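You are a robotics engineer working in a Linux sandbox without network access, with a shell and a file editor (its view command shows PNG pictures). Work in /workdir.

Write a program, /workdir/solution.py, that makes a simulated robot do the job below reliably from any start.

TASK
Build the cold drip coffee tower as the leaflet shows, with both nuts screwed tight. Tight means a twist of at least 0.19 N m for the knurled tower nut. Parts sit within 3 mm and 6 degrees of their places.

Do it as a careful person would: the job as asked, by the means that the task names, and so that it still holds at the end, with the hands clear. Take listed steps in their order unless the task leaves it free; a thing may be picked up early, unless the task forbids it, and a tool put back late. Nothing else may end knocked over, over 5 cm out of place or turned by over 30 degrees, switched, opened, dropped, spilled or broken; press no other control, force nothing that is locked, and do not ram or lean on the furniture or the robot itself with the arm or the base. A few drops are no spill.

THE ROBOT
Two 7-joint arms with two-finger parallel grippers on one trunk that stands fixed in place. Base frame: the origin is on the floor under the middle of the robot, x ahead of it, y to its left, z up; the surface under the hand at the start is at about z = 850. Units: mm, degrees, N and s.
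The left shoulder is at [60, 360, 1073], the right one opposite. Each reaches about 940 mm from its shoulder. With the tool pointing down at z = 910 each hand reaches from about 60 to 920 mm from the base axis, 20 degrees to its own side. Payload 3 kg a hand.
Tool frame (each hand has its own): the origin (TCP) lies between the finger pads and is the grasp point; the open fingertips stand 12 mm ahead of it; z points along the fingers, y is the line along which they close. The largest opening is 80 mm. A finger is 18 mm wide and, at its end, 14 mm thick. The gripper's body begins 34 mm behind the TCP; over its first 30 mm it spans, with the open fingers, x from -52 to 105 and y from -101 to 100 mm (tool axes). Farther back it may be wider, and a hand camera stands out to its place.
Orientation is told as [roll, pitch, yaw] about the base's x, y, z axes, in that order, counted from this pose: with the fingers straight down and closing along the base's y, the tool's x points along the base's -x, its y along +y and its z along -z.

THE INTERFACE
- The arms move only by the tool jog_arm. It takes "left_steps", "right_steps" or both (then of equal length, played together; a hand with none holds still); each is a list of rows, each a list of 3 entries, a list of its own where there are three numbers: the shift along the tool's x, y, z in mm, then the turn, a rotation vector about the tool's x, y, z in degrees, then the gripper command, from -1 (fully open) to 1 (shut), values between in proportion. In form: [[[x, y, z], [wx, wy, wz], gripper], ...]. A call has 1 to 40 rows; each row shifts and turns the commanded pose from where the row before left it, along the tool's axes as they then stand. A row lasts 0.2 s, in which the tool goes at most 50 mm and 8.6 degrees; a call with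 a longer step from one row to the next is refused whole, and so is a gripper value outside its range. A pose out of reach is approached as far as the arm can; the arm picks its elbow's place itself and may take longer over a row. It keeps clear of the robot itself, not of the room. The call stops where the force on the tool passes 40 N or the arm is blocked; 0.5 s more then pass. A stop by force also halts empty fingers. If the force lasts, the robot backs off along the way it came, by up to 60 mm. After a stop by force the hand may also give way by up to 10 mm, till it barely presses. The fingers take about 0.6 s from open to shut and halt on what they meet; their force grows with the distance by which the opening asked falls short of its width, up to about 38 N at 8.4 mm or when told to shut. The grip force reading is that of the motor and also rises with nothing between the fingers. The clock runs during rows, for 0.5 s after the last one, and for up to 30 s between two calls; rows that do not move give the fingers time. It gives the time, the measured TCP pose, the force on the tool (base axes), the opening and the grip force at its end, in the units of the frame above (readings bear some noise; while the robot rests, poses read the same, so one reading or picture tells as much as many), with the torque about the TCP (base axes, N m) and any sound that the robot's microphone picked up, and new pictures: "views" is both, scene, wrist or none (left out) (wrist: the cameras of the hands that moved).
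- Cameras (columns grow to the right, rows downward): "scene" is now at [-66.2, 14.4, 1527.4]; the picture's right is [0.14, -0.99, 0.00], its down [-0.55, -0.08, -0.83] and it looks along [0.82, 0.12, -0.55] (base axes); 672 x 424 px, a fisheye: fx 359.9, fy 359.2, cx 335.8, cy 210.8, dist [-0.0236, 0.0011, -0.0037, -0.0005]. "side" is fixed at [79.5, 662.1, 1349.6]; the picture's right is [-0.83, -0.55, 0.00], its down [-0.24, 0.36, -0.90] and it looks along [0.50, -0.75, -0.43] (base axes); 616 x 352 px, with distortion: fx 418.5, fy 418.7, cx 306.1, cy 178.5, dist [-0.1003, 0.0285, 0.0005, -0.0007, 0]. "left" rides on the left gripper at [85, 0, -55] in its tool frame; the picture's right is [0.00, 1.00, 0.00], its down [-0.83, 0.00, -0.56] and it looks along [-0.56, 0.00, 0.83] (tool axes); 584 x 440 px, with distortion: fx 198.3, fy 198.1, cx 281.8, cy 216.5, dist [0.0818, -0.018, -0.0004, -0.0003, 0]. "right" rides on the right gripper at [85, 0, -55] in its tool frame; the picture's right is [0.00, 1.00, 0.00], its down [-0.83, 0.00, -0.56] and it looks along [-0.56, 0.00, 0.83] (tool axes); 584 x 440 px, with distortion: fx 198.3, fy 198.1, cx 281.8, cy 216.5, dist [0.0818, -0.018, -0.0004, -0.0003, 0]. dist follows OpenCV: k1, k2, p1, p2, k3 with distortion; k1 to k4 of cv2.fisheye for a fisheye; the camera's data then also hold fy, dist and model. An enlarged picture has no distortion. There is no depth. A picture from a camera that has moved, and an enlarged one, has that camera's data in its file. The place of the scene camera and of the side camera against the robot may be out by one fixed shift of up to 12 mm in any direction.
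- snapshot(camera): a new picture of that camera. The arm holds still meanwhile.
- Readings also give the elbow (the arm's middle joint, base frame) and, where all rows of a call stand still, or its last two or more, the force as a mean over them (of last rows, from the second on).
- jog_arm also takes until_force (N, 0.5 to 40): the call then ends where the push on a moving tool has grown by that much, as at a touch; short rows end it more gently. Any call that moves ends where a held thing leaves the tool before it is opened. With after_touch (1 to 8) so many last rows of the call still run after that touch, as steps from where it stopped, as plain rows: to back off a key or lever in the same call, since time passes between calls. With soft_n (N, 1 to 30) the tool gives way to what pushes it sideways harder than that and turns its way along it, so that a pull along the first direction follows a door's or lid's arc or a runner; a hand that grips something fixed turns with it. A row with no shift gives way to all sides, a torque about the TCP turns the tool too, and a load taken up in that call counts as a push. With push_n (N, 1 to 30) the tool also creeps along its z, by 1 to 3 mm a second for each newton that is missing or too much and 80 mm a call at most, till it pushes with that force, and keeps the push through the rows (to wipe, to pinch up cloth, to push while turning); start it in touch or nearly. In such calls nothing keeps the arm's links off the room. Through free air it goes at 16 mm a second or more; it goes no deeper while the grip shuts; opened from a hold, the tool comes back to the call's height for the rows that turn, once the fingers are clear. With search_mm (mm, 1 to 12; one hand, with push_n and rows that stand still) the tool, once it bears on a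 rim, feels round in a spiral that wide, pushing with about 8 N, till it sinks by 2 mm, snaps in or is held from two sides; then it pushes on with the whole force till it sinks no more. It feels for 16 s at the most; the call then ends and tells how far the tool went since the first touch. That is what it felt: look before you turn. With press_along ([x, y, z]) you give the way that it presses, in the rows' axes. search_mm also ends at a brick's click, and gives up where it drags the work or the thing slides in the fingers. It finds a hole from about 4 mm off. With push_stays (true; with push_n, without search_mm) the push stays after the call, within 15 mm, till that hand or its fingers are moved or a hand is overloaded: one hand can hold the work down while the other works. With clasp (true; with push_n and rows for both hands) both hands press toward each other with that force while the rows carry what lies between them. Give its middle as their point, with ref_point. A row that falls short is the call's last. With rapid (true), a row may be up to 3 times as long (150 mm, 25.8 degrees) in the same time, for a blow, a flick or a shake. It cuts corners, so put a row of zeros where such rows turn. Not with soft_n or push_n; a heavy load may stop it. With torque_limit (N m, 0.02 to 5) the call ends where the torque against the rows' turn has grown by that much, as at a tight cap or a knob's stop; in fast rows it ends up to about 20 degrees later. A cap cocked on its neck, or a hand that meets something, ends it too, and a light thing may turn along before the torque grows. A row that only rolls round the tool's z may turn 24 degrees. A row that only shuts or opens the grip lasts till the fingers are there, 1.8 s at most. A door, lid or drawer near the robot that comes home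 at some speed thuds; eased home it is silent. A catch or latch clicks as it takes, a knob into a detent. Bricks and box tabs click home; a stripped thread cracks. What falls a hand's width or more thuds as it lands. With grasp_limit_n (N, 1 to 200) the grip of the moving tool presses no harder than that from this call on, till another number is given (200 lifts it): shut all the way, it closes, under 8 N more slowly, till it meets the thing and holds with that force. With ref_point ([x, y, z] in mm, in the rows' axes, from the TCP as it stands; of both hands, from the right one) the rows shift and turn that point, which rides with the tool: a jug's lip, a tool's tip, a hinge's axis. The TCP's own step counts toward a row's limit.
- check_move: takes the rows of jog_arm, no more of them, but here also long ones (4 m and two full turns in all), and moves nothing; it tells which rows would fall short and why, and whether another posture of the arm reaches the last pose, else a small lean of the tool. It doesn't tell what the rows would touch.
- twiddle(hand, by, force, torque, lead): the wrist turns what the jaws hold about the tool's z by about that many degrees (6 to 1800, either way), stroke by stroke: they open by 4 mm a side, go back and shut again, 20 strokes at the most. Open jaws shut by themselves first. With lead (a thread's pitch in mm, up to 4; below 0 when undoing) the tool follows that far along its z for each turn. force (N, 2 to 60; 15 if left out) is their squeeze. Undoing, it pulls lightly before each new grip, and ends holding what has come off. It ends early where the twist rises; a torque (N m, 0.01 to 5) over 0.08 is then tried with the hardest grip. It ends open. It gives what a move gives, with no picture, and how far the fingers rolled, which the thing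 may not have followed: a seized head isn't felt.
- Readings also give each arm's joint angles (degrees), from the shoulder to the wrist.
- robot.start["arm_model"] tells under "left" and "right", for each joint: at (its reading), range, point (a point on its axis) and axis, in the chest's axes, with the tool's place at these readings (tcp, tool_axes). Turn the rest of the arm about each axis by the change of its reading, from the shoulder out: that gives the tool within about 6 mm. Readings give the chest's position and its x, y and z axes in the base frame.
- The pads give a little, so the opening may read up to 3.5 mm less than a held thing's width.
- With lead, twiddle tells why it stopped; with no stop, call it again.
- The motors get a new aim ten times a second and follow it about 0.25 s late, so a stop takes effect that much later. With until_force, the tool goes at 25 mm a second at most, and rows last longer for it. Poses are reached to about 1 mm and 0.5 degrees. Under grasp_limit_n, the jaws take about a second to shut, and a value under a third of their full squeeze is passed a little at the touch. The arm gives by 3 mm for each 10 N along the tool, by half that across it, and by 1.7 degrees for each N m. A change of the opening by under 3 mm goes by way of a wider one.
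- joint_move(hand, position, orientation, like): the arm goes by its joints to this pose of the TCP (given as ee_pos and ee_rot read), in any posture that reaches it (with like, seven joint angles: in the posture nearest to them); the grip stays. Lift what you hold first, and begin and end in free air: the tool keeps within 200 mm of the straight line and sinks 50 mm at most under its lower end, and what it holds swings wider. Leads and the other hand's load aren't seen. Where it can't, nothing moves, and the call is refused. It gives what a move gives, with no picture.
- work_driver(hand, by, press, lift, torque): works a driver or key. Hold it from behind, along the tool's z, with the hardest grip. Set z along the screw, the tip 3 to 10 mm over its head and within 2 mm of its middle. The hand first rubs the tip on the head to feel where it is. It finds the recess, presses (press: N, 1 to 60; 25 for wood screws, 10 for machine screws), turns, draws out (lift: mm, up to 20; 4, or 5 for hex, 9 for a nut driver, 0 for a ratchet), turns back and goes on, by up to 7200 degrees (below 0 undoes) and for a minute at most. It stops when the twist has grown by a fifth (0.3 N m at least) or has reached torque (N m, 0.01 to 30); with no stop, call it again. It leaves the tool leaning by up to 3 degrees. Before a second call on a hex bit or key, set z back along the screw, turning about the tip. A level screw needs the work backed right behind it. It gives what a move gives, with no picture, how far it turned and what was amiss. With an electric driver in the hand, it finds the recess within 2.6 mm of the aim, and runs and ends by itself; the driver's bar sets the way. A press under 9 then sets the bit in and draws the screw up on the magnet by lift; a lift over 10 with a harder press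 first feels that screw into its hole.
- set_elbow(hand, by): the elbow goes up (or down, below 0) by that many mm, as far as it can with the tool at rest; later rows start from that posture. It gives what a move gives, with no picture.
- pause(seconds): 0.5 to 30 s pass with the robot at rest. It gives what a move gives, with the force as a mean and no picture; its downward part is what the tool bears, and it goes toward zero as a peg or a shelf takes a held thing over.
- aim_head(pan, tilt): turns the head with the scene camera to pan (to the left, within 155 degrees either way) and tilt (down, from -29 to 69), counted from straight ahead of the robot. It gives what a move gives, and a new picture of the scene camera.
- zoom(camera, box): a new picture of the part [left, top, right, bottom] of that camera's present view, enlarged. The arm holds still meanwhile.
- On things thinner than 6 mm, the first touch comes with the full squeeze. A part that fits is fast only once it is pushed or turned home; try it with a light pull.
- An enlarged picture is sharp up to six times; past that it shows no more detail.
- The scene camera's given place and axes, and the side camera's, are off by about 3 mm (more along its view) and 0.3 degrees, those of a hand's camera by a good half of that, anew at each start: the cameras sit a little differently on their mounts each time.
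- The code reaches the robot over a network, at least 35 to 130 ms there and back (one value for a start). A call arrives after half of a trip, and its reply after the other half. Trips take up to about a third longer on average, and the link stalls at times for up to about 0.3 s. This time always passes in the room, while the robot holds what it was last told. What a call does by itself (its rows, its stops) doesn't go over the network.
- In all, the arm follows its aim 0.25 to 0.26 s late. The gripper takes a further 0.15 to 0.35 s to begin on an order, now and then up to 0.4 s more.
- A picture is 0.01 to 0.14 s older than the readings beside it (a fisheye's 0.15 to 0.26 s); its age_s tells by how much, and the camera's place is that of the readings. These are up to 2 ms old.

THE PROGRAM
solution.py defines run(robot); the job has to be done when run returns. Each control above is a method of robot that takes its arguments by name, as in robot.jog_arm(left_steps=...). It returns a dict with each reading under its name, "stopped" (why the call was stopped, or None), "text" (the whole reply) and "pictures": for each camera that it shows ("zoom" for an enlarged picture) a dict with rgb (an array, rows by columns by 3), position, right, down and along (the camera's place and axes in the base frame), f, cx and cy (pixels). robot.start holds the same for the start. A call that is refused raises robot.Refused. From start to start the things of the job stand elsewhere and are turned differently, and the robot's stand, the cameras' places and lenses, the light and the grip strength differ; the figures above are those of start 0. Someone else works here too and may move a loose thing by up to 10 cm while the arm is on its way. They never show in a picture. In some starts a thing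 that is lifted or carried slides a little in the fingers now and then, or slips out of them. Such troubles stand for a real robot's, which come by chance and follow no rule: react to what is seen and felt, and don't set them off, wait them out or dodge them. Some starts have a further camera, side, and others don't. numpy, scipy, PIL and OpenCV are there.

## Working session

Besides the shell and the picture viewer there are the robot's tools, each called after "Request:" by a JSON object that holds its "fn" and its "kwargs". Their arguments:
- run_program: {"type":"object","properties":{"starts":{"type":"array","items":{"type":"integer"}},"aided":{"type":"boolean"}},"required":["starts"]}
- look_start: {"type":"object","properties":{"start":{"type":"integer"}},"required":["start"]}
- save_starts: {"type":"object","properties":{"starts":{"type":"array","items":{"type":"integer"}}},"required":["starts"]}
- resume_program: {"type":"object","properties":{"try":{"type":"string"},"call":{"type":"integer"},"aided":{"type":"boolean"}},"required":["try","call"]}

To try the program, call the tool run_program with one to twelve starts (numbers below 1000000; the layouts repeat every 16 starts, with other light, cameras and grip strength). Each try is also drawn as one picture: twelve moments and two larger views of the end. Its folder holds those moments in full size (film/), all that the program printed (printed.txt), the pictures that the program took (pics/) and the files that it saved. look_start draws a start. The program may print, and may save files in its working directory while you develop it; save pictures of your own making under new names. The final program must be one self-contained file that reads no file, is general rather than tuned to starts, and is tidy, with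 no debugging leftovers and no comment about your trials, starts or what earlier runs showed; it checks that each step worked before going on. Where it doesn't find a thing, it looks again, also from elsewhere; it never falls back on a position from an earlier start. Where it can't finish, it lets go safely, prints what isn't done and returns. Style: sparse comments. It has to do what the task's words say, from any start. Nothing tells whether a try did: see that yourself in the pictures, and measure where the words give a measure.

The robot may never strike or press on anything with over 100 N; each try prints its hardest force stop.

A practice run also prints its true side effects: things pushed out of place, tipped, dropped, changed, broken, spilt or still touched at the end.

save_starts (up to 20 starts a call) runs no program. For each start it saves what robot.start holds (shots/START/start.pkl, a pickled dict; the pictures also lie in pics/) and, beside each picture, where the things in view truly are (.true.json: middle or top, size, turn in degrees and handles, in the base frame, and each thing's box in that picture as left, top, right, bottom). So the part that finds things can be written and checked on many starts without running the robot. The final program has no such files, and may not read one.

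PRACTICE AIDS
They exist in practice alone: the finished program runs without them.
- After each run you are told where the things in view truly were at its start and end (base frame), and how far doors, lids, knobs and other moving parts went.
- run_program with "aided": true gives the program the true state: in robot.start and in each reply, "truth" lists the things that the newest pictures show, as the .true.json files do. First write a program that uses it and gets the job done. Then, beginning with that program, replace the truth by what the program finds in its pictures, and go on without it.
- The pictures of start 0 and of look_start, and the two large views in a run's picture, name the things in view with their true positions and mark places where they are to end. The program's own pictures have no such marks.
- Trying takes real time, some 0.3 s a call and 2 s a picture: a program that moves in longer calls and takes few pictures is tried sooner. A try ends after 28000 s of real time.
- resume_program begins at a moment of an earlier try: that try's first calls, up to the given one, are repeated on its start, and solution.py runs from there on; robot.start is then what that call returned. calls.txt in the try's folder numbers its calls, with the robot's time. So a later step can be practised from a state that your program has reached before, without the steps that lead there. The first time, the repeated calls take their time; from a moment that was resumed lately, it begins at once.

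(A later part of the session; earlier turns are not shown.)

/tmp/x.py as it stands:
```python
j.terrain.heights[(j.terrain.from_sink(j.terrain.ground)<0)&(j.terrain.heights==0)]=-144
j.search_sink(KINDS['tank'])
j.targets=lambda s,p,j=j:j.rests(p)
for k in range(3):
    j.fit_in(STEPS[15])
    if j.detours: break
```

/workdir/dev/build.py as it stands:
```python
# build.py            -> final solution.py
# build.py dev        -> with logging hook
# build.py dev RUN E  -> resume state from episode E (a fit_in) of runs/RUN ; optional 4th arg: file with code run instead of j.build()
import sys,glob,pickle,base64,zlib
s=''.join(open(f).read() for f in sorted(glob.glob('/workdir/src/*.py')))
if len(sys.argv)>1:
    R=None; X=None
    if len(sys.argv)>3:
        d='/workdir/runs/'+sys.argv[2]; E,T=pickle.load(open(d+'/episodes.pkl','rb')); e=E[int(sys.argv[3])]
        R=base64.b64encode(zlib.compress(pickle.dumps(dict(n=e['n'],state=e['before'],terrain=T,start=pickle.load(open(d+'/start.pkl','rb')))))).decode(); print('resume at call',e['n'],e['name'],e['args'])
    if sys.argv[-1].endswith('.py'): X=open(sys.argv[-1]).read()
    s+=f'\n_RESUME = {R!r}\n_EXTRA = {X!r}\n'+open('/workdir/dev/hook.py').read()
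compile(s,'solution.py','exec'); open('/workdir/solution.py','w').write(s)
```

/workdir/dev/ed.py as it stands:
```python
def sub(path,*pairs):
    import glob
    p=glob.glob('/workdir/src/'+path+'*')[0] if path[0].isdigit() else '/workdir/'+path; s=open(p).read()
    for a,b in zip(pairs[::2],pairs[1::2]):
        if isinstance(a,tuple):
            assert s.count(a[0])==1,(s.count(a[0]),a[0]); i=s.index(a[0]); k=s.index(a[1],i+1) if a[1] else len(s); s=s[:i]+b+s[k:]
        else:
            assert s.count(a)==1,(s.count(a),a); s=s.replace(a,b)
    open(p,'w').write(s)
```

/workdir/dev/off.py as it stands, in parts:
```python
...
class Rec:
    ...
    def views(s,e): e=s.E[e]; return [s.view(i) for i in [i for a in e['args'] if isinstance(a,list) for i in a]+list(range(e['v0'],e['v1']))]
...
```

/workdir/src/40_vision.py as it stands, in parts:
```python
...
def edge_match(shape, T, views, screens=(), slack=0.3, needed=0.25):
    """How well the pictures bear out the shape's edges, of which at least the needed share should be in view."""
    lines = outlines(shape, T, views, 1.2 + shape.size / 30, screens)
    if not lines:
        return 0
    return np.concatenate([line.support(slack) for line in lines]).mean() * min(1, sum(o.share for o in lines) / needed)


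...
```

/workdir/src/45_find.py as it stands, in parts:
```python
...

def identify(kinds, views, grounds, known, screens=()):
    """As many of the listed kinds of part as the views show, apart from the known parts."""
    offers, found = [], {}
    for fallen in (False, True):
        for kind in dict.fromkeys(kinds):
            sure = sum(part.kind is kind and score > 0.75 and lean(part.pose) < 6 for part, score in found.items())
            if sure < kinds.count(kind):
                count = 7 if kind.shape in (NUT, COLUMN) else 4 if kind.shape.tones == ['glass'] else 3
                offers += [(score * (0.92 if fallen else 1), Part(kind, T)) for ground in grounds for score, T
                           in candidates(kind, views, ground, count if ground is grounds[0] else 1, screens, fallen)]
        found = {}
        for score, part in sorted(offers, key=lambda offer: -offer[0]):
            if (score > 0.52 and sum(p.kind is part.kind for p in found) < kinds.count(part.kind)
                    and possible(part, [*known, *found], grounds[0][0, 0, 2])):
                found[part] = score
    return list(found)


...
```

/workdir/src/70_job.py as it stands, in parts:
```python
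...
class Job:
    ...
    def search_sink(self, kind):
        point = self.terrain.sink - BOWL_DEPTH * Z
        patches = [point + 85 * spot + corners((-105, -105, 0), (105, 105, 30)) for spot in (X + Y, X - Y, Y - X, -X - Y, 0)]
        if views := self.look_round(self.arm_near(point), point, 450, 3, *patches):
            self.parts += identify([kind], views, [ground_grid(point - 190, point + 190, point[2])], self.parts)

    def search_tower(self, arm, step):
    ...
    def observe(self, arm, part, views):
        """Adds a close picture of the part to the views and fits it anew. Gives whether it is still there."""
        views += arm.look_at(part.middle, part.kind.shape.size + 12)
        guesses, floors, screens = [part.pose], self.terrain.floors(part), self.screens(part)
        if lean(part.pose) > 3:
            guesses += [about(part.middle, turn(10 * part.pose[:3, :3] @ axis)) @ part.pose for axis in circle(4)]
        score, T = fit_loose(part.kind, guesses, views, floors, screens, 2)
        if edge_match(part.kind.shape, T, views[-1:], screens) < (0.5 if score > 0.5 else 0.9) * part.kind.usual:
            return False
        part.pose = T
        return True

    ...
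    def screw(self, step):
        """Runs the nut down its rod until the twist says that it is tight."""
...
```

View /workdir/pics/s.png

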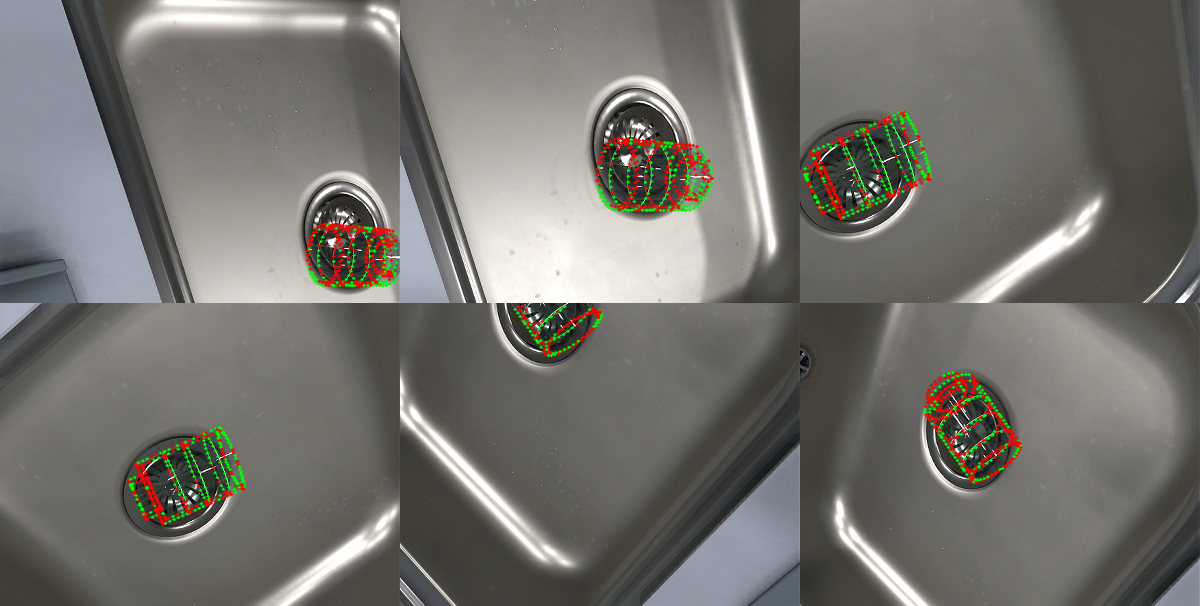

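```bash
cd /workdir; cat > /tmp/e.py <<'E'
exec(open('/workdir/dev/ed.py').read())
sub('45', "def identify(kinds, views, grounds, known, screens=()):", "def identify(kinds, views, grounds, known, screens=(), least=0.52):", "if (score > 0.52 and", "if (score > least and")
sub('70', "point[2])], self.parts)\n", "point[2])], self.parts, least=0.36)\n",
 "        if edge_match(part.kind.shape, T, views[-1:], screens) < (0.5 if score > 0.5 else 0.9) * part.kind.usual:", "        if edge_match(part.kind.shape, T, views[-1:], screens) / part.kind.usual + min(score, 0.55) < 1.1:")
E
python3 /tmp/e.py; python3 dev/build.py dev 023_start2 6 /tmp/x.py
```

```text
resume at call 73 fit_in [('step', 0, 'carafe')]
```

Request:
{"fn": "resume_program", "kwargs": {"try": "023_start2", "call": 73, "aided": true}}

```text
start 2: the program ran to its end; ended at 142 s after 35 calls; force stops 0; side effects: none; picture: runs/026_start2/film.png
truly, at the start (base frame, mm): tower base middle [713.0, -45.0, 979.0], turned 169.0 degrees; glass carafe middle [593.0, -378.0, 890.0], turned -167.0 degrees; carafe funnel middle [613.0, -258.0, 866.0], turned 81.0 degrees; brass column middle [745.0, 290.0, 908.0], turned -90.0 degrees; brass column middle [745.0, 240.0, 908.0], turned -90.0 degrees; brass column middle [745.0, 190.0, 908.0], turned -90.0 degrees; brass column middle [745.0, 140.0, 908.0], turned -90.0 degrees; dark shelf middle [665.0, 215.0, 873.0], turned -90.0 degrees; pale shelf middle [575.0, 215.0, 873.0], turned -90.0 degrees; grounds glass middle [751.0, -197.0, 894.0], turned -110.0 degrees; filter disc middle [567.0, -51.0, 874.0], turned 136.0 degrees; drip spreader middle [545.0, -132.0, 865.0], turned 142.0 degrees; drip valve middle [477.0,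 -233.0, 869.0], turned 79.0 degrees; tank bung middle [585.0, 332.0, 861.0], turned -115.0 degrees; water tank middle [733.0, -637.0, 735.0], turned 170.0 degrees; tank lid middle [879.0, -155.0, 863.0], turned -166.0 degrees
truly, at the end (base frame, mm): tower base middle [713.0, -45.0, 979.0], turned 169.0 degrees; glass carafe middle [593.0, -378.0, 890.0], turned -167.0 degrees; carafe funnel middle [613.0, -258.0, 866.0], turned 81.0 degrees; brass column middle [745.0, 290.0, 908.0], turned -90.0 degrees; brass column middle [745.0, 240.0, 908.0], turned -90.0 degrees; brass column middle [745.0, 190.0, 908.0], turned -90.0 degrees; brass column middle [745.0, 140.0, 908.0], turned -90.0 degrees; dark shelf middle [665.0, 215.0, 873.0], turned -90.0 degrees; pale shelf middle [575.0, 215.0, 873.0], turned -90.0 degrees; grounds glass middle [751.0, -197.0, 894.0], turned -110.0 degrees; filter disc middle [567.0, -51.0, 874.0], turned 136.0 degrees; drip spreader middle [545.0, -132.0, 865.0], turned 142.0 degrees; drip valve middle [477.0, -233.0, 869.0], turned 79.0 degrees; tank bung middle [585.0, 332.0, 861.0], turned -115.0 degrees; water tank middle [514.0, 62.0, 896.0], turned 83.0 degrees; tank lid middle [879.0, -155.0, 863.0], turned -166.0 degrees
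built 0 calls 108 t 142 pics 18 cpu 12 real 84 mem ['272', '174']
```

```bash
cd /workdir; W=220 dev/mv 026_start2 95 200 | tail -50
```

```text
95 < search_sink 
95 < choose_grip right part [720.9 -681.2 735.7] lean 88.9 yaw 67.5 grasp [-2.9 -0.5 81.5] lean 100.0 yaw 10.1 tool [742.1 -602.6 740.2] lean 166.6 yaw 77.0 q [-14. 49. -3. 59. -7. 82. 89.]
96 joint r 0 [758.5 -595.0 962.4] [-10.4 -8.7 -103.1] F [0.2 -0.8 0.3] w 80.2 
97 < observe True d[0.61 -0.05 -0.57] r[0.69 -0.18 0.18] [721.5 -681.2 735.1] lean 88.2 yaw 70.6 TE [-0.1 -0.2 -1.6] tilt 88 yaw 170.0
98 jog_a r 40 uf4 [750.5 -600.7 775.2] [-10.3 -8.2 -103.0] F [-0.6 -0.1 -0.6] w 73.0 
99 < observe True d[-0.07 -0.25 -0.51] r[-0.03 0.02 -0.] [721.4 -681.5 734.6] lean 88.2 yaw 71.0 TE [-0. 0. -1.1] tilt 88 yaw 170.0
100 jog_a r 10 uf4 [741.8 -604.0 739.2] [-10.3 -8.2 -103.0] F [-0.7 0.1 0.1] w 73.0 
101 jog_a r 1 [741.8 -603.9 739.2] [-10.3 -8.3 -103.0] F [-0.8 0.2 -0.3] w 56.7 
102 jog_a r 15 [740.9 -605.3 1004.5] [-10.3 -8.1 -103.0] F [0.1 -0.3 -1.4] w 56.7 
103 joint r 0 [517.5 -272.5 1308.1] [-44.5 21.4 -0.3] F [-0.4 -0.7 -1.0] w 56.7 
104 joint r 0 [513.0 64.7 1050.7] [0.0 79.6 115.2] F [-0.3 -0.6 -1.4] w 56.7 
105 < refit_hold d[0.06 0.42 -0.15] r[-0.22 -0.12 -0.31] TE [0.3 -0.9 -0.4] tilt 1 yaw 83.0
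105 > put_down E8 right 
106 jog_a r 17 uf3 [512.4 64.7 931.0] [-0.1 79.7 115.1] F [-1.3 -0.1 -0.9] w 56.7 stopped in row 14 (right hand): the force on the tool changed by as much as was asked; the commanded po
107 jog_a r 1 [512.5 65.9 931.1] [-0.1 79.6 115.1] F [-0.3 -0.9 -0.4] w 76.7 
108 jog_a r 8 [511.9 65.1 1051.3] [0.1 79.6 115.3] F [0.7 0.5 -0.6] w 76.7 
108 < put_down 
```

```bash
cd /workdir; python3 dev/build.py dev; free -m
```

```text
               total        used        free      shared  buff/cache   available
Mem:            3984         297        3762          13          97        3686
Swap:              0           0           0
```

Request:
{"fn": "run_program", "kwargs": {"starts": [66,62,63,64,60,55,53,56], "aided": false}}

```text
start 66: the program ran to its end; ended at 1411 s after 913 calls; force stops 0; side effects: none; picture: runs/027_start66/film.png
truly, at the start (base frame, mm): tower base middle [713.0, -45.0, 979.0], turned 169.0 degrees; glass carafe middle [593.0, -378.0, 890.0], turned -167.0 degrees; carafe funnel middle [613.0, -258.0, 866.0], turned 81.0 degrees; brass column middle [745.0, 290.0, 908.0], turned -90.0 degrees; brass column middle [745.0, 240.0, 908.0], turned -90.0 degrees; brass column middle [745.0, 190.0, 908.0], turned -90.0 degrees; brass column middle [745.0, 140.0, 908.0], turned -90.0 degrees; dark shelf middle [665.0, 215.0, 873.0], turned -90.0 degrees; pale shelf middle [575.0, 215.0, 873.0], turned -90.0 degrees; grounds glass middle [751.0, -197.0, 894.0], turned -110.0 degrees; filter disc middle [567.0, -51.0, 874.0], turned 136.0 degrees; drip spreader middle [545.0, -132.0, 865.0], turned 142.0 degrees; drip valve middle [477.0, -233.0, 869.0], turned 79.0 degrees; tank bung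 middle [585.0, 332.0, 861.0], turned -115.0 degrees; water tank middle [733.0, -637.0, 735.0], turned 170.0 degrees; tank lid middle [879.0, -155.0, 863.0], turned -166.0 degrees
truly, at the end (base frame, mm): tower base middle [714.0, -52.0, 979.0], turned 163.0 degrees; glass carafe middle [715.0, -52.0, 910.0], turned -19.0 degrees; carafe funnel middle [714.0, -52.0, 947.0], turned 117.0 degrees; brass column middle [655.0, -34.0, 924.0], turned -135.0 degrees; brass column middle [773.0, -70.0, 924.0], turned -103.0 degrees; brass column middle [655.0, -34.0, 1034.0], turned -108.0 degrees; brass column middle [774.0, -71.0, 1034.0], turned -17.0 degrees; dark shelf middle [714.0, -52.0, 979.0], turned 163.0 degrees; pale shelf middle [715.0, -53.0, 1089.0], turned 163.0 degrees; grounds glass middle [714.0, -53.0, 1010.0], turned -127.0 degrees; filter disc middle [714.0, -52.0, 1012.0], turned 106.0 degrees; drip spreader middle [714.0, -52.0, 1047.0], turned 62.0 degrees; drip valve middle [717.0, -45.0, 1094.0], turned 162.0 degrees; tank bung middle [715.0, -52.0, 1110.0], turned 161.0 degrees; water tank middle [715.0, -52.0, 1150.0], turned -99.0 degrees; tank lid middle [715.0, -52.0, 1202.0], turned -168.0 degrees
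built 17 calls 913 t 1411 pics 268 cpu 130 real 2031 mem ['503', '287']

start 62: the program ran to its end; ended at 1180 s after 706 calls; force stops 0; side effects: none; picture: runs/027_start62/film.png
truly, at the start (base frame, mm): tower base middle [669.0, -6.0, 979.0], turned -90.0 degrees; glass carafe middle [815.0, 1.0, 886.0], turned 89.0 degrees; carafe funnel middle [559.0, 23.0, 858.0], turned 100.0 degrees; brass column middle [728.0, 283.0, 908.0], turned -90.0 degrees; brass column middle [728.0, 233.0, 908.0], turned -90.0 degrees; brass column middle [729.0, 183.0, 908.0], turned -90.0 degrees; brass column middle [729.0, 133.0, 908.0], turned -90.0 degrees; dark shelf middle [649.0, 208.0, 873.0], turned -90.0 degrees; pale shelf middle [559.0, 207.0, 873.0], turned -90.0 degrees; grounds glass middle [847.0, -155.0, 886.0], turned -2.0 degrees; filter disc middle [501.0, -131.0, 882.0], turned -130.0 degrees; drip spreader middle [625.0, -174.0, 866.0], turned 36.0 degrees; drip valve middle [494.0, -340.0, 882.0], turned -131.0 degrees; tank bung middle [577.0, -59.0, 856.0], turned -152.0 degrees; water tank middle [513.0, -220.0, 904.0], turned -6.0 degrees; tank lid middle [723.0, -197.0, 871.0], turned 128.0 degrees
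truly, at the end (base frame, mm): tower base middle [668.0, -6.0, 979.0], turned -92.0 degrees; glass carafe middle [669.0, -6.0, 910.0], turned 12.0 degrees; carafe funnel middle [668.0, -6.0, 947.0], turned 68.0 degrees; brass column middle [666.0, -68.0, 1034.0], turned -100.0 degrees; brass column middle [670.0, 56.0, 1034.0], turned -98.0 degrees; brass column middle [665.0, -68.0, 924.0], turned -32.0 degrees; brass column middle [670.0, 56.0, 924.0], turned -106.0 degrees; dark shelf middle [669.0, -6.0, 979.0], turned -92.0 degrees; pale shelf middle [668.0, -6.0, 1089.0], turned -92.0 degrees; grounds glass middle [668.0, -6.0, 1010.0], turned 58.0 degrees; filter disc middle [669.0, -6.0, 1012.0], turned -130.0 degrees; drip spreader middle [669.0, -6.0, 1047.0], turned 7.0 degrees; drip valve middle [661.0, -5.0, 1094.0], turned -93.0 degrees; tank bung middle [669.0, -5.0, 1110.0], turned -139.0 degrees; water tank middle [668.0, -6.0, 1150.0], turned -98.0 degrees; tank lid middle [669.0, -6.0, 1202.0], turned 170.0 degrees
built 17 calls 705 t 1180 pics 197 cpu 95 real 1642 mem ['499', '234']

start 63: the program ran to its end; ended at 1302 s after 721 calls; force stops 0; side effects: none; picture: runs/027_start63/film.png
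truly, at the start (base frame, mm): tower base middle [610.0, 83.0, 979.0], turned 180.0 degrees; glass carafe middle [772.0, -188.0, 886.0], turned -116.0 degrees; carafe funnel middle [468.0, 28.0, 858.0], turned -174.0 degrees; brass column middle [695.0, 340.0, 908.0], turned -90.0 degrees; brass column middle [695.0, 290.0, 908.0], turned -90.0 degrees; brass column middle [695.0, 240.0, 908.0], turned -90.0 degrees; brass column middle [695.0, 190.0, 908.0], turned -90.0 degrees; dark shelf middle [615.0, 265.0, 873.0], turned -90.0 degrees; pale shelf middle [525.0, 265.0, 873.0], turned -90.0 degrees; grounds glass middle [776.0, -41.0, 886.0], turned 114.0 degrees; filter disc middle [505.0, -207.0, 882.0], turned -89.0 degrees; drip spreader middle [799.0, -295.0, 858.0], turned 10.0 degrees; drip valve middle [608.0, -318.0, 865.0], turned -111.0 degrees; tank bung middle [681.0, -14.0, 856.0], turned 23.0 degrees; water tank middle [622.0, -238.0, 904.0], turned 157.0 degrees; tank lid middle [616.0, -111.0, 871.0], turned -104.0 degrees
truly, at the end (base frame, mm): tower base middle [611.0, 82.0, 979.0], turned 176.0 degrees; glass carafe middle [611.0, 82.0, 910.0], turned -120.0 degrees; carafe funnel middle [611.0, 82.0, 947.0], turned -175.0 degrees; brass column middle [549.0, 86.0, 924.0], turned 178.0 degrees; brass column middle [673.0, 77.0, 924.0], turned -135.0 degrees; brass column middle [549.0, 86.0, 1034.0], turned -110.0 degrees; brass column middle [673.0, 77.0, 1034.0], turned -79.0 degrees; dark shelf middle [611.0, 82.0, 979.0], turned 176.0 degrees; pale shelf middle [611.0, 82.0, 1089.0], turned 175.0 degrees; grounds glass middle [611.0, 82.0, 1010.0], turned 81.0 degrees; filter disc middle [610.0, 81.0, 1012.0], turned -33.0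 degrees; drip spreader middle [611.0, 82.0, 1047.0], turned 36.0 degrees; drip valve middle [611.0, 90.0, 1094.0], turned 176.0 degrees; tank bung middle [611.0, 82.0, 1110.0], turned 14.0 degrees; water tank middle [611.0, 82.0, 1150.0], turned -73.0 degrees; tank lid middle [611.0, 82.0, 1202.0], turned -94.0 degrees
the valve slipped out of the fingers; trying again
built 17 calls 721 t 1302 pics 203 cpu 97 real 1791 mem ['508', '235']

start 64: the program ran to its end; ended at 1214 s after 736 calls; force stops 0; side effects: none; picture: runs/027_start64/film.png
truly, at the start (base frame, mm): tower base middle [513.0, -92.0, 979.0], turned 20.0 degrees; glass carafe middle [765.0, -240.0, 886.0], turned 10.0 degrees; carafe funnel middle [687.0, -112.0, 858.0], turned -34.0 degrees; brass column middle [695.0, 240.0, 908.0], turned -90.0 degrees; brass column middle [695.0, 190.0, 908.0], turned -90.0 degrees; brass column middle [695.0, 140.0, 908.0], turned -90.0 degrees; brass column middle [695.0, 90.0, 908.0], turned -90.0 degrees; dark shelf middle [615.0, 165.0, 873.0], turned -90.0 degrees; pale shelf middle [525.0, 165.0, 873.0], turned -90.0 degrees; grounds glass middle [574.0, -308.0, 894.0], turned -14.0 degrees; filter disc middle [682.0, -437.0, 874.0], turned -88.0 degrees; drip spreader middle [820.0, -105.0, 858.0], turned -83.0 degrees; drip valve middle [485.0, -253.0, 882.0], turned -180.0 degrees; tank bung middle [465.0, 235.0, 864.0], turned 109.0 degrees; water tank middle [610.0, -224.0, 904.0], turned -45.0 degrees; tank lid middle [566.0, -413.0, 870.0], turned -123.0 degrees
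truly, at the end (base frame, mm): tower base middle [513.0, -92.0, 979.0], turned 20.0 degrees; glass carafe middle [513.0, -93.0, 910.0], turned 29.0 degrees; carafe funnel middle [512.0, -92.0, 947.0], turned 165.0 degrees; brass column middle [571.0, -71.0, 924.0], turned 50.0 degrees; brass column middle [454.0, -113.0, 924.0], turned -99.0 degrees; brass column middle [571.0, -71.0, 1034.0], turned -114.0 degrees; brass column middle [455.0, -113.0, 1034.0], turned -69.0 degrees; dark shelf middle [513.0, -92.0, 979.0], turned -160.0 degrees; pale shelf middle [513.0, -92.0, 1089.0], turned -160.0 degrees; grounds glass middle [512.0, -93.0, 1010.0], turned 21.0 degrees; filter disc middle [512.0, -92.0, 1012.0], turned -53.0 degrees; drip spreader middle [511.0, -93.0, 1047.0], turned -123.0 degrees; drip valve middle [516.0, -99.0, 1094.0], turned 20.0 degrees; tank bung middle [514.0, -92.0, 1110.0], turned 112.0 degrees; water tank middle [514.0, -92.0, 1150.0], turned -25.0 degrees; tank lid middle [514.0, -92.0, 1202.0], turned -73.0 degrees
the column slipped out of the fingers; trying again
the right arm was stopped: stopped (right hand): the held thing left the tool; the commanded pose is now the measured one; trying again
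the hand met something on its way to the column; trying again
built 17 calls 736 t 1214 pics 231 cpu 126 real 1724 mem ['496', '187']

start 60: the program ran to its end; ended at 1125 s after 673 calls; force stops 0; side effects: none; picture: runs/027_start60/film.png
truly, at the start (base frame, mm): tower base middle [478.0, -8.0, 979.0], turned -93.0 degrees; glass carafe middle [685.0, -70.0, 886.0], turned 161.0 degrees; carafe funnel middle [664.0, -173.0, 866.0], turned 122.0 degrees; brass column middle [696.0, 301.0, 908.0], turned -90.0 degrees; brass column middle [695.0, 251.0, 908.0], turned -90.0 degrees; brass column middle [695.0, 201.0, 908.0], turned -90.0 degrees; brass column middle [695.0, 151.0, 908.0], turned -90.0 degrees; dark shelf middle [615.0, 226.0, 873.0], turned -90.0 degrees; pale shelf middle [525.0, 226.0, 873.0], turned -90.0 degrees; grounds glass middle [839.0, -198.0, 886.0], turned 6.0 degrees; filter disc middle [679.0, -380.0, 874.0], turned 117.0 degrees; drip spreader middle [560.0, -202.0, 866.0], turned -155.0 degrees; drip valve middle [448.0, -300.0, 880.0], turned -178.0 degrees; tank bung middle [764.0, -37.0, 856.0], turned 43.0 degrees; water tank middle [653.0, -273.0, 904.0], turned -136.0 degrees; tank lid middle [541.0, -318.0, 871.0], turned -91.0 degrees
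truly, at the end (base frame, mm): tower base middle [477.0, -8.0, 979.0], turned -93.0 degrees; glass carafe middle [478.0, -8.0, 910.0], turned 177.0 degrees; carafe funnel middle [477.0, -8.0, 947.0], turned 133.0 degrees; brass column middle [474.0, -70.0, 1034.0], turned -142.0 degrees; brass column middle [480.0, 54.0, 1034.0], turned -115.0 degrees; brass column middle [481.0, 54.0, 924.0], turned -18.0 degrees; brass column middle [474.0, -70.0, 924.0], turned -48.0 degrees; dark shelf middle [478.0, -8.0, 979.0], turned 87.0 degrees; pale shelf middle [477.0, -8.0, 1089.0], turned -93.0 degrees; grounds glass middle [478.0, -8.0, 1010.0], turned 63.0 degrees; filter disc middle [479.0, -8.0, 1012.0], turned -171.0 degrees; drip spreader middle [478.0, -8.0, 1047.0], turned -128.0 degrees; drip valve middle [470.0, -8.0, 1094.0], turned -93.0 degrees; tank bung middle [478.0, -8.0, 1110.0], turned 40.0 degrees; water tank middle [479.0, -8.0, 1150.0], turned -109.0 degrees; tank lid middle [479.0, -8.0, 1202.0], turned -49.0 degrees
built 17 calls 673 t 1125 pics 197 cpu 88 real 1590 mem ['477', '217']

start 55: the program ran to its end; ended at 1675 s after 827 calls; force stops 0; side effects: none; picture: runs/027_start55/film.png
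truly, at the start (base frame, mm): tower base middle [612.0, 26.0, 979.0], turned -86.0 degrees; glass carafe middle [868.0, -90.0, 886.0], turned 142.0 degrees; carafe funnel middle [616.0, -154.0, 866.0], turned 61.0 degrees; brass column middle [695.0, 340.0, 908.0], turned -90.0 degrees; brass column middle [695.0, 290.0, 908.0], turned -90.0 degrees; brass column middle [695.0, 240.0, 908.0], turned -90.0 degrees; brass column middle [695.0, 190.0, 908.0], turned -90.0 degrees; dark shelf middle [615.0, 265.0, 873.0], turned -90.0 degrees; pale shelf middle [525.0, 265.0, 873.0], turned -90.0 degrees; grounds glass middle [499.0, 41.0, 886.0], turned 139.0 degrees; filter disc middle [419.0, -13.0, 874.0], turned -147.0 degrees; drip spreader middle [483.0, -195.0, 866.0], turned -135.0 degrees; drip valve middle [527.0, -286.0, 882.0], turned 150.0 degrees; tank bung middle [806.0, 178.0, 856.0], turned -140.0 degrees; water tank middle [705.0, -288.0, 904.0], turned -36.0 degrees; tank lid middle [764.0, -9.0, 863.0], turned -140.0 degrees
truly, at the end (base frame, mm): tower base middle [613.0, 30.0, 979.0], turned -95.0 degrees; glass carafe middle [613.0, 30.0, 910.0], turned 123.0 degrees; carafe funnel middle [614.0, 30.0, 947.0], turned 38.0 degrees; brass column middle [619.0, 92.0, 1034.0], turned -125.0 degrees; brass column middle [608.0, -32.0, 1034.0], turned -125.0 degrees; brass column middle [608.0, -32.0, 924.0], turned -35.0 degrees; brass column middle [618.0, 92.0, 924.0], turned -109.0 degrees; dark shelf middle [614.0, 30.0, 979.0], turned -95.0 degrees; pale shelf middle [614.0, 30.0, 1089.0], turned -95.0 degrees; grounds glass middle [614.0, 31.0, 1010.0], turned 7.0 degrees; filter disc middle [614.0, 32.0, 1012.0], turned -124.0 degrees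; drip spreader middle [614.0, 31.0, 1047.0], turned -138.0 degrees; drip valve middle [606.0, 31.0, 1094.0], turned -95.0 degrees; tank bung middle [614.0, 31.0, 1110.0], turned -129.0 degrees; water tank middle [614.0, 31.0, 1150.0], turned -10.0 degrees; tank lid middle [614.0, 30.0, 1202.0], turned -140.0 degrees
the grounds glass slipped out of the fingers; trying again
built 17 calls 827 t 1675 pics 214 cpu 101 real 2578 mem ['494', '228']

start 53: the program ran to its end; ended at 1271 s after 757 calls; force stops 0; side effects: none; picture: runs/027_start53/film.png
truly, at the start (base frame, mm): tower base middle [494.0, -106.0, 979.0], turned -89.0 degrees; glass carafe middle [705.0, -363.0, 886.0], turned 102.0 degrees; carafe funnel middle [637.0, -61.0, 858.0], turned 5.0 degrees; brass column middle [589.0, 191.0, 908.0], turned -90.0 degrees; brass column middle [589.0, 141.0, 908.0], turned -90.0 degrees; brass column middle [589.0, 91.0, 908.0], turned -90.0 degrees; brass column middle [589.0, 41.0, 908.0], turned -90.0 degrees; dark shelf middle [509.0, 116.0, 873.0], turned -90.0 degrees; pale shelf middle [419.0, 116.0, 873.0], turned -90.0 degrees; grounds glass middle [502.0, -363.0, 894.0], turned -90.0 degrees; filter disc middle [689.0, -224.0, 874.0], turned -174.0 degrees; drip spreader middle [306.0, -161.0, 858.0], turned 31.0 degrees; drip valve middle [326.0, -281.0, 872.0], turned 140.0 degrees; tank bung middle [386.0, -125.0, 856.0], turned -172.0 degrees; water tank middle [550.0, -478.0, 896.0], turned 67.0 degrees; tank lid middle [363.0, -438.0, 871.0], turned 42.0 degrees
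truly, at the end (base frame, mm): tower base middle [493.0, -106.0, 979.0], turned -90.0 degrees; glass carafe middle [493.0, -106.0, 910.0], turned 147.0 degrees; carafe funnel middle [493.0, -106.0, 947.0], turned 65.0 degrees; brass column middle [493.0, -44.0, 1034.0], turned -126.0 degrees; brass column middle [494.0, -168.0, 1034.0], turned -126.0 degrees; brass column middle [492.0, -44.0, 924.0], turned -45.0 degrees; brass column middle [493.0, -168.0, 924.0], turned -91.0 degrees; dark shelf middle [493.0, -106.0, 979.0], turned -90.0 degrees; pale shelf middle [494.0, -106.0, 1089.0], turned -90.0 degrees; grounds glass middle [494.0, -107.0, 1010.0], turned -15.0 degrees; filter disc middle [494.0, -108.0, 1012.0], turned -144.0 degrees; drip spreader middle [494.0, -108.0, 1047.0], turned 92.0 degrees; drip valve middle [486.0, -106.0, 1094.0], turned -91.0 degrees; tank bung middle [494.0, -106.0, 1110.0], turned -172.0 degrees; water tank middle [493.0, -107.0, 1150.0], turned 128.0 degrees; tank lid middle [494.0, -106.0, 1202.0], turned 148.0 degrees
there is no free way for the left arm; trying again
built 17 calls 757 t 1271 pics 209 cpu 108 real 1921 mem ['503', '221']

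start 56: the program ran to its end; ended at 1757 s after 1380 calls; force stops 0; side effects: none; picture: runs/027_start56/film.png
truly, at the start (base frame, mm): tower base middle [617.0, 31.0, 979.0], turned -92.0 degrees; glass carafe middle [855.0, -240.0, 886.0], turned -149.0 degrees; carafe funnel middle [716.0, -120.0, 866.0], turned -79.0 degrees; brass column middle [745.0, 340.0, 908.0], turned -90.0 degrees; brass column middle [745.0, 290.0, 908.0], turned -90.0 degrees; brass column middle [745.0, 240.0, 908.0], turned -90.0 degrees; brass column middle [745.0, 190.0, 908.0], turned -90.0 degrees; dark shelf middle [665.0, 265.0, 873.0], turned -90.0 degrees; pale shelf middle [575.0, 265.0, 873.0], turned -90.0 degrees; grounds glass middle [884.0, -151.0, 886.0], turned 117.0 degrees; filter disc middle [765.0, 28.0, 874.0], turned 88.0 degrees; drip spreader middle [596.0, -294.0, 866.0], turned 82.0 degrees; drip valve middle [459.0, -168.0, 868.0], turned -20.0 degrees; tank bung middle [500.0, 453.0, 856.0], turned -144.0 degrees; water tank middle [731.0, -297.0, 904.0], turned 26.0 degrees; tank lid middle [506.0, -19.0, 863.0], turned -67.0 degrees
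truly, at the end (base frame, mm): tower base middle [617.0, 31.0, 979.0], turned -91.0 degrees; glass carafe middle [617.0, 31.0, 910.0], turned -150.0 degrees; carafe funnel middle [617.0, 31.0, 947.0], turned -5.0 degrees; brass column middle [619.0, 92.0, 924.0], turned -151.0 degrees; brass column middle [615.0, -31.0, 1034.0], turned -120.0 degrees; brass column middle [615.0, -31.0, 924.0], turned 26.0 degrees; brass column middle [619.0, 93.0, 1034.0], turned -92.0 degrees; dark shelf middle [617.0, 31.0, 979.0], turned -91.0 degrees; pale shelf middle [617.0, 31.0, 1089.0], turned -92.0 degrees; grounds glass middle [617.0, 31.0, 1010.0], turned 101.0 degrees; filter disc middle [617.0, 30.0, 1012.0], turned 70.0 degrees; drip spreader middle [617.0, 30.0, 1047.0], turned 127.0 degrees; drip valve middle [610.0, 31.0, 1094.0], turned -91.0 degrees; tank bung middle [618.0, 31.0, 1110.0], turned 168.0 degrees; water tank middle [618.0, 31.0, 1150.0], turned 54.0 degrees; tank lid middle [617.0, 31.0, 1202.0], turned -69.0 degrees
built 17 calls 1380 t 1757 pics 670 cpu 294 real 2508 mem ['506', '206']
```

```bash
cd /workdir; cp -r src keep/src_027
cat > dev/nuts <<'E'
for r in $(for a in "$@"; do ls -d /workdir/runs/$a*; done); do echo -n "$(basename $r): "; grep -E "> screw|TEXT|torque_limit" $r/log.txt | sed -E "s/.*> screw.*/|/; s/.*TEXT.*rose to the torque.*'fingers rolled', ([-0-9]+).*/\1:OK/; s/.*TEXT.*too hard.{0,40}about ([0-9.]+).*'fingers rolled', ([-0-9]+).*/\2:slip\1/; s/.*TEXT \[\('stopped', (None|.{0,60}).*'fingers rolled', ([-0-9]+).*/\2:\1/; s/.*torque_limit': ([0-9.]{1,4}).*stopped in row ([0-9]+).*/s\1@\2/; s/.*torque_limit': ([0-9.]{1,4}).*/s\1-/; s/:None//; s/s0\./s/" | tr '\n' ' '; echo; done
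E
chmod +x dev/nuts; bash dev/nuts 027; grep -E "> (fit_in|search|find_tower|put_down)|< (observe|inspect).* False|!" runs/027_start56/log.txt | sed -E 's/ +/ /g' | cut -c1-130 | head -70
```

```text
027_start53: | 1040 580 540:slip0.26 s29- s28- s28- s30- s25@10 | 1070 550 545:slip0.24 s28- s28- s28- s28- s26@4 
027_start55: | 1040 580 540:slip0.21 s28- s28- s32- s28- s25@3 | 1030 590 756 s28- 540 s28- 540 s30- 540 s29- 540 s25- 540 s25- 540 s25- 94:slip0.23 s23@11 
027_start56: | 1120 339 711:OK | 1110 346 801:OK 
027_start60: | 1070 550 570:OK | 1110 499 802:OK 
027_start62: | 1020 600 925 s28@3 | 1110 452 652:slip0.27 s28@7 
027_start63: | 980 640 651:slip0.24 s28@3 | 1010 610 735 s31- 540 s28@10 
027_start64: | 990 456 732:OK | 1040 536 581:OK 
027_start66: | 980 518 675:OK | s22- s22- s22- s22- s22- s22- s22- s22- s25- s25- s25- s22- s22- s22- s22- s22- s22- s22- s22- s22- s22- s22@16 s28@5 
 76 73.3 > search_near E5 right ('part', 18, 'valve')
 84 116.1 > fit_in E7 ('step', 0, 'carafe')
 113 165.1 > fit_in E21 ('step', 1, 'funnel')
 142 205.6 > fit_in E35 ('step', 2, 'column')
 188 267.6 > fit_in E49 ('step', 3, 'column')
 233 324.0 > fit_in E63 ('step', 4, 'dark shelf')
 282 371.6 > fit_in E77 ('step', 5, 'grounds glass')
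 313 413.9 > fit_in E91 ('step', 6, 'filter')
 348 455.7 > fit_in E105 ('step', 7, 'spreader')
 376 489.9 > fit_in E119 ('step', 8, 'column')
 414 531.0 > fit_in E133 ('step', 9, 'column')
 450 566.8 > fit_in E147 ('step', 10, 'pale shelf')
 480 596.9 > fit_in E161 ('step', 11, 'nut')
 525 795.6 > fit_in E177 ('step', 12, 'nut')
 584 1010.7 > fit_in E193 ('step', 13, 'valve')
 596 1035.1 > put_down E200 left 
 599 1045.7 > fit_in E202 ('step', 13, 'valve')
 606 1060.6 < observe 0.2s False d[0. 0. 0.] r[-0. -0. -0.] [ 565.8 -150.1 866.6] lean 66.1 yaw 31.6 
 607 1062.1 > search_near E206 right ('part', 18, 'valve')
 615 1069.8 > search_all E208 
 652 1096.4 > search_sink E211 
 671 1118.5 > search_all E213 
 712 1142.5 > search_sink E216 
 733 1167.6 > search_all E218 
 774 1194.4 > search_sink E221 
 794 1216.2 > search_all E223 
 835 1238.5 > search_sink E226 
 856 1261.2 > search_all E228 
 896 1284.6 > search_sink E231 
 916 1307.5 > search_all E233 
 953 1331.0 > search_sink E236 
 972 1352.0 > search_all E238 
1013 1375.9 > search_near E241 right ('part', 18, 'valve')
1022 1402.4 > search_sink E242 
1043 1417.5 > search_all E244 
1084 1441.2 > search_sink E247 
1104 1461.2 > search_all E249 
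1145 1485.2 > search_sink E252 
1166 1508.4 > search_all E254 
1207 1533.9 > search_near E257 right ('part', 18, 'valve')
1215 1556.4 > fit_in E258 ('step', 13, 'valve')
1249 1604.3 < inspect 0.4s False [ -0.6 -0. 220.2] lean 0.1 yaw 105.0 
1256 1614.0 < inspect 1.1s False [ -0.6 -0.1 220.5] lean 0.0 yaw 104.9 
1256 1614.0 > fit_in E273 ('step', 13, 'valve')
1287 1649.3 > fit_in E287 ('step', 14, 'bung')
1318 1682.0 > fit_in E301 ('step', 15, 'tank')
1349 1718.1 > fit_in E315 ('step', 16, 'lid')
```

```bash
cd /workdir; cat dev/ep.py; W=200 dev/mv 027_start56 584 616; W=200 dev/lg 027_start56 1207 1290 | grep -E "< (choose|observe|inspect|refit_hold)"; python3 dev/ep.py 027_start56 205,206 400 raw
```

```text
# ep.py RUN E1,E2,.. [size] [raw]: the views of these episodes with the fitted outlines
exec(open('/workdir/dev/off.py').read())
R=Rec(sys.argv[1] if '_' in sys.argv[1] else sys.argv[1]+'_*'); ims=[]; size=int(sys.argv[3]) if len(sys.argv)>3 else 300
for e in map(int,sys.argv[2].split(',')):
    j=R.job(e,'after'); E=R.E[e]; V=R.views(e); items=[]
    for a in E['args']:
        if isinstance(a,tuple) and a[0]=='part' and E['name']!='search_near': p=j.parts[a[1]]; items=[(p.kind.shape,p.pose)]
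    if E['name']=='observe': V=V[-1:]
    if E['name']=='refit_tower': items=[(j.tower,j.base.pose)]
    if E['name']=='search_near': items=[(p.kind.shape,p.pose) for p in j.parts]
    for v in V:
        if E['name']=='refit_hold': a=j.arms[E['args'][0]=='right']; items=[(a.load.kind.shape,v.tool@a.hold)]
        im=draw(v,[] if 'raw' in sys.argv else items,size=size,gain=1.3,step=1.5); cv2.putText(im,f'E{e} v{v.id}',(2,12),0,.4,(255,255,0)); ims.append(im)
grid(ims,min(len(ims),1500//size))
584 jog_a l 5 [617.3 93.5 1155.4] [0.1 0.3 -1.3] F [0.5 0.0 -0.2] w 40.0 
584 < screw 
584 < choose_grip left part [477.4 -169.3 885.8] lean 130.0 yaw -22.1 grasp [-2.9 0.7 13.] lean 90.0 yaw 167.1 tool [465.9 -172.1 879.7] lean 137.8 yaw 17.4 q [40. 21. 23. 118. -76. 42. -49.]
585 joint l 0 [450.1 136.3 1314.9] [16.4 -0.5 -36.0] F [0.1 -0.5 -0.5] w 40.0 
586 joint l 0 [528.0 -3.0 1154.2] [35.4 21.9 -84.5] F [0.0 -0.3 -0.4] w 40.0 
587 joint l 0 [412.2 -167.0 939.1] [15.1 40.2 -162.2] F [0.0 0.3 0.3] w 40.0 
588 < observe True d[-0.74 0.16 0.47] r[1.43 -1.09 1.21] [476.7 -169.1 886.3] lean 131.4 yaw -19.3 
589 jog_a l 12 uf4 [441.3 -171.1 906.6] [13.4 41.4 -162.3] F [-0.9 0.7 -0.9] w 28.0 
590 < observe True d[-0.06 -0.27 -0.56] r[-0.02 -0.41 -0.1] [476.6 -169.4 885.7] lean 131.8 yaw -19.3 
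591 jog_a l 10 uf4 [464.9 -172.5 878.9] [13.6 41.9 -162.1] F [0.7 -0.6 0.9] w 28.0 
592 jog_a l 1 [465.0 -172.7 879.0] [13.6 41.9 -162.1] F [-0.4 -1.0 1.0] w 13.1 
593 jog_a l 9 [466.5 -172.2 1005.7] [13.6 41.9 -162.2] F [0.8 -0.9 -1.9] w 13.1 
594 joint l 0 [577.3 -149.4 1264.4] [0.1 -24.0 1.6] F [0.3 0.0 -1.4] w 13.1 
595 joint l 0 [576.9 -148.8 994.7] [-0.1 -23.7 2.0] F [0.3 -0.5 -1.3] w 13.1 
596 < refit_hold d[-0.09 0.04 -0.32] r[0.06 -0.14 0.22] 
596 > put_down E200 left 
597 jog_a l 17 uf3 [577.0 -149.8 874.5] [-0.1 -23.7 1.9] F [0.0 0.7 -0.5] w 13.1 stopped in row 14 (left hand): the force on the tool changed by as much as was asked;
598 jog_a l 1 [577.0 -149.8 874.5] [-0.1 -23.7 1.9] F [0.2 0.1 -0.6] w 33.1 
599 jog_a l 8 [576.5 -150.0 993.4] [-0.1 -23.7 1.9] F [-0.3 -0.1 0.0] w 33.1 
599 < put_down 
599 < choose_grip right part [565.8 -150.1 866.6] lean 66.1 yaw 31.6 grasp [-1.5 -0. 50.6] lean 150.0 yaw -178.2 tool [611.5 -149.2 888.5] lean 142.5 yaw -162.6 q [-11. 53. 40. 66. -10. 102. 1
600 joint l 0 [576.2 -150.8 1263.7] [-0.1 -23.9 1.8] F [-0.5 0.4 0.0] w 33.1 
601 joint l 0 [580.5 223.3 1310.1] [19.8 -9.5 -3.3] F [0.5 1.3 0.8] w 33.1 
602 joint l 0 [360.4 479.8 1289.7] [0.2 0.0 0.1] F [0.0 0.2 0.4] w 33.1 
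603 joint r 0 [533.0 -377.9 1270.7] [-3.3 15.6 5.7] F [0.5 -0.2 0.3] w 61.4 
604 joint r 0 [641.5 -250.4 1174.6] [5.3 27.2 13.3] F [-0.2 0.5 -1.0] w 61.4 
605 joint r 0 [660.0 -158.8 952.0] [16.9 34.4 17.6] F [0.6 0.6 -0.4] w 61.4 
606 < observe False d[0. 0. 0.] r[-0. -0. -0.] [565.8 -150.1 866.6] lean 66.1 yaw 31.6 
607 jog_a r 1 [659.9 -158.8 952.0] [17.0 34.3 17.5] F [-0.6 0.6 0.2] w 31.4 
607 > search_near E206 right ('part' 18 'valve')
608 joint r 0 [651.7 -217.2 1104.9] [15.8 18.1 7.4] F [-0.9 -0.2 -0.2] w 31.4 
610 joint r 0 [589.0 -95.5 1174.1] [-10.5 18.0 15.7] F [-0.1 0.0 0.3] w 31.4 
611 joint r 0 [515.8 11.4 1109.9] [-34.9 9.8 24.9] F [-0.2 0.2 -0.3] w 31.4 
613 joint r 0 [525.5 -126.2 1264.1] [-15.6 5.6 -26.3] F [1.2 1.1 -0.3] w 31.4 
614 joint r 0 [634.7 -123.9 1116.8] [-11.2 9.0 -44.7] F [-0.1 0.7 0.3] w 31.4 
615 < search_near 
615 > search_all E208 
615 > survey E209 left 
616 joint r 0 [549.2 -337.6 1222.7] [-12.2 5.4 -22.8] F [0.1 -0.4 -0.4] w 31.4 
1215 1556.4 < choose_grip right part [571.3 -155.8 877.3] lean 89.2 yaw 91.2 grasp [-2.8 0.7 48.8] lean 105.0 yaw -13.0 tool [620. -154.2 880.8] lean 159.5 yaw 6.7 q [10. 24. 4. 102. 17. 67. -180.]
1218 1569.7 < observe True d[-0.81 -0. 0.28] r[-1.14 0.62 0.3] [570.5 -155.8 877.6] lean 89.9 yaw 92.8 
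1220 1573.2 < observe True d[0.32 -0.01 0.22] r[0.04 -0.04 -0.08] [570.8 -155.8 877.8] lean 89.8 yaw 92.7 
1228 1588.0 < refit_hold d[0.22 -0.36 0.06] r[-0.05 0.14 0.47] 
1234 1591.3 < refit_hold d[-0.06 -0.07 0.1] r[-0.15 0.15 0.24] 
1249 1604.3 < inspect False [-0.6 -0. 220.2] lean 0.1 yaw 105.0 
1256 1614.0 < inspect False [-0.6 -0.1 220.5] lean 0.0 yaw 104.9 
1256 1614.0 < choose_grip left part [616.6 31.5 1069.5] lean 0.2 yaw 13.2 grasp [0. 0. 48.] lean 180.0 yaw 180.0 tool [616.7 31.5 1117.5] lean 179.8 yaw -166.8 q [30. 17. 0. 78. 0. 86. 44.]
1259 1620.2 < observe True d[0.31 -0.23 -0.] r[0.03 -0.02 0.14] [616.9 31.2 1069.5] lean 0.2 yaw 13.3 
1261 1623.5 < observe True d[0.64 0.3 -0.93] r[0.21 -0.34 0.] [617.5 31.5 1068.6] lean 0.3 yaw 13.3 
1266 1633.0 < refit_hold d[-0.46 0.01 -0.57] r[-0.03 -0.33 0.37] 
1272 1636.3 < refit_hold d[0.13 0.05 -0.11] r[-0.04 0.01 0.01] 
1287 1649.3 < inspect True [0.6 0.3 220.] lean 0.0 yaw 0.2 
1287 1649.3 < choose_grip left part [500.7 453.2 849.4] lean 0.0 yaw -0.0 grasp [0. 0. 14.] lean 180.0 yaw 135.0 tool [500.7 453.2 863.4] lean 180.0 yaw 135.0 q [-12. -5. -0. 146. -0. 39. -57.]
1290 1653.6 < observe True d[-0.46 -0.06 0.74] r[-0.01 -0.01 0.] [500.2 453.1 850.1] lean 0.0 yaw -0.0 
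```

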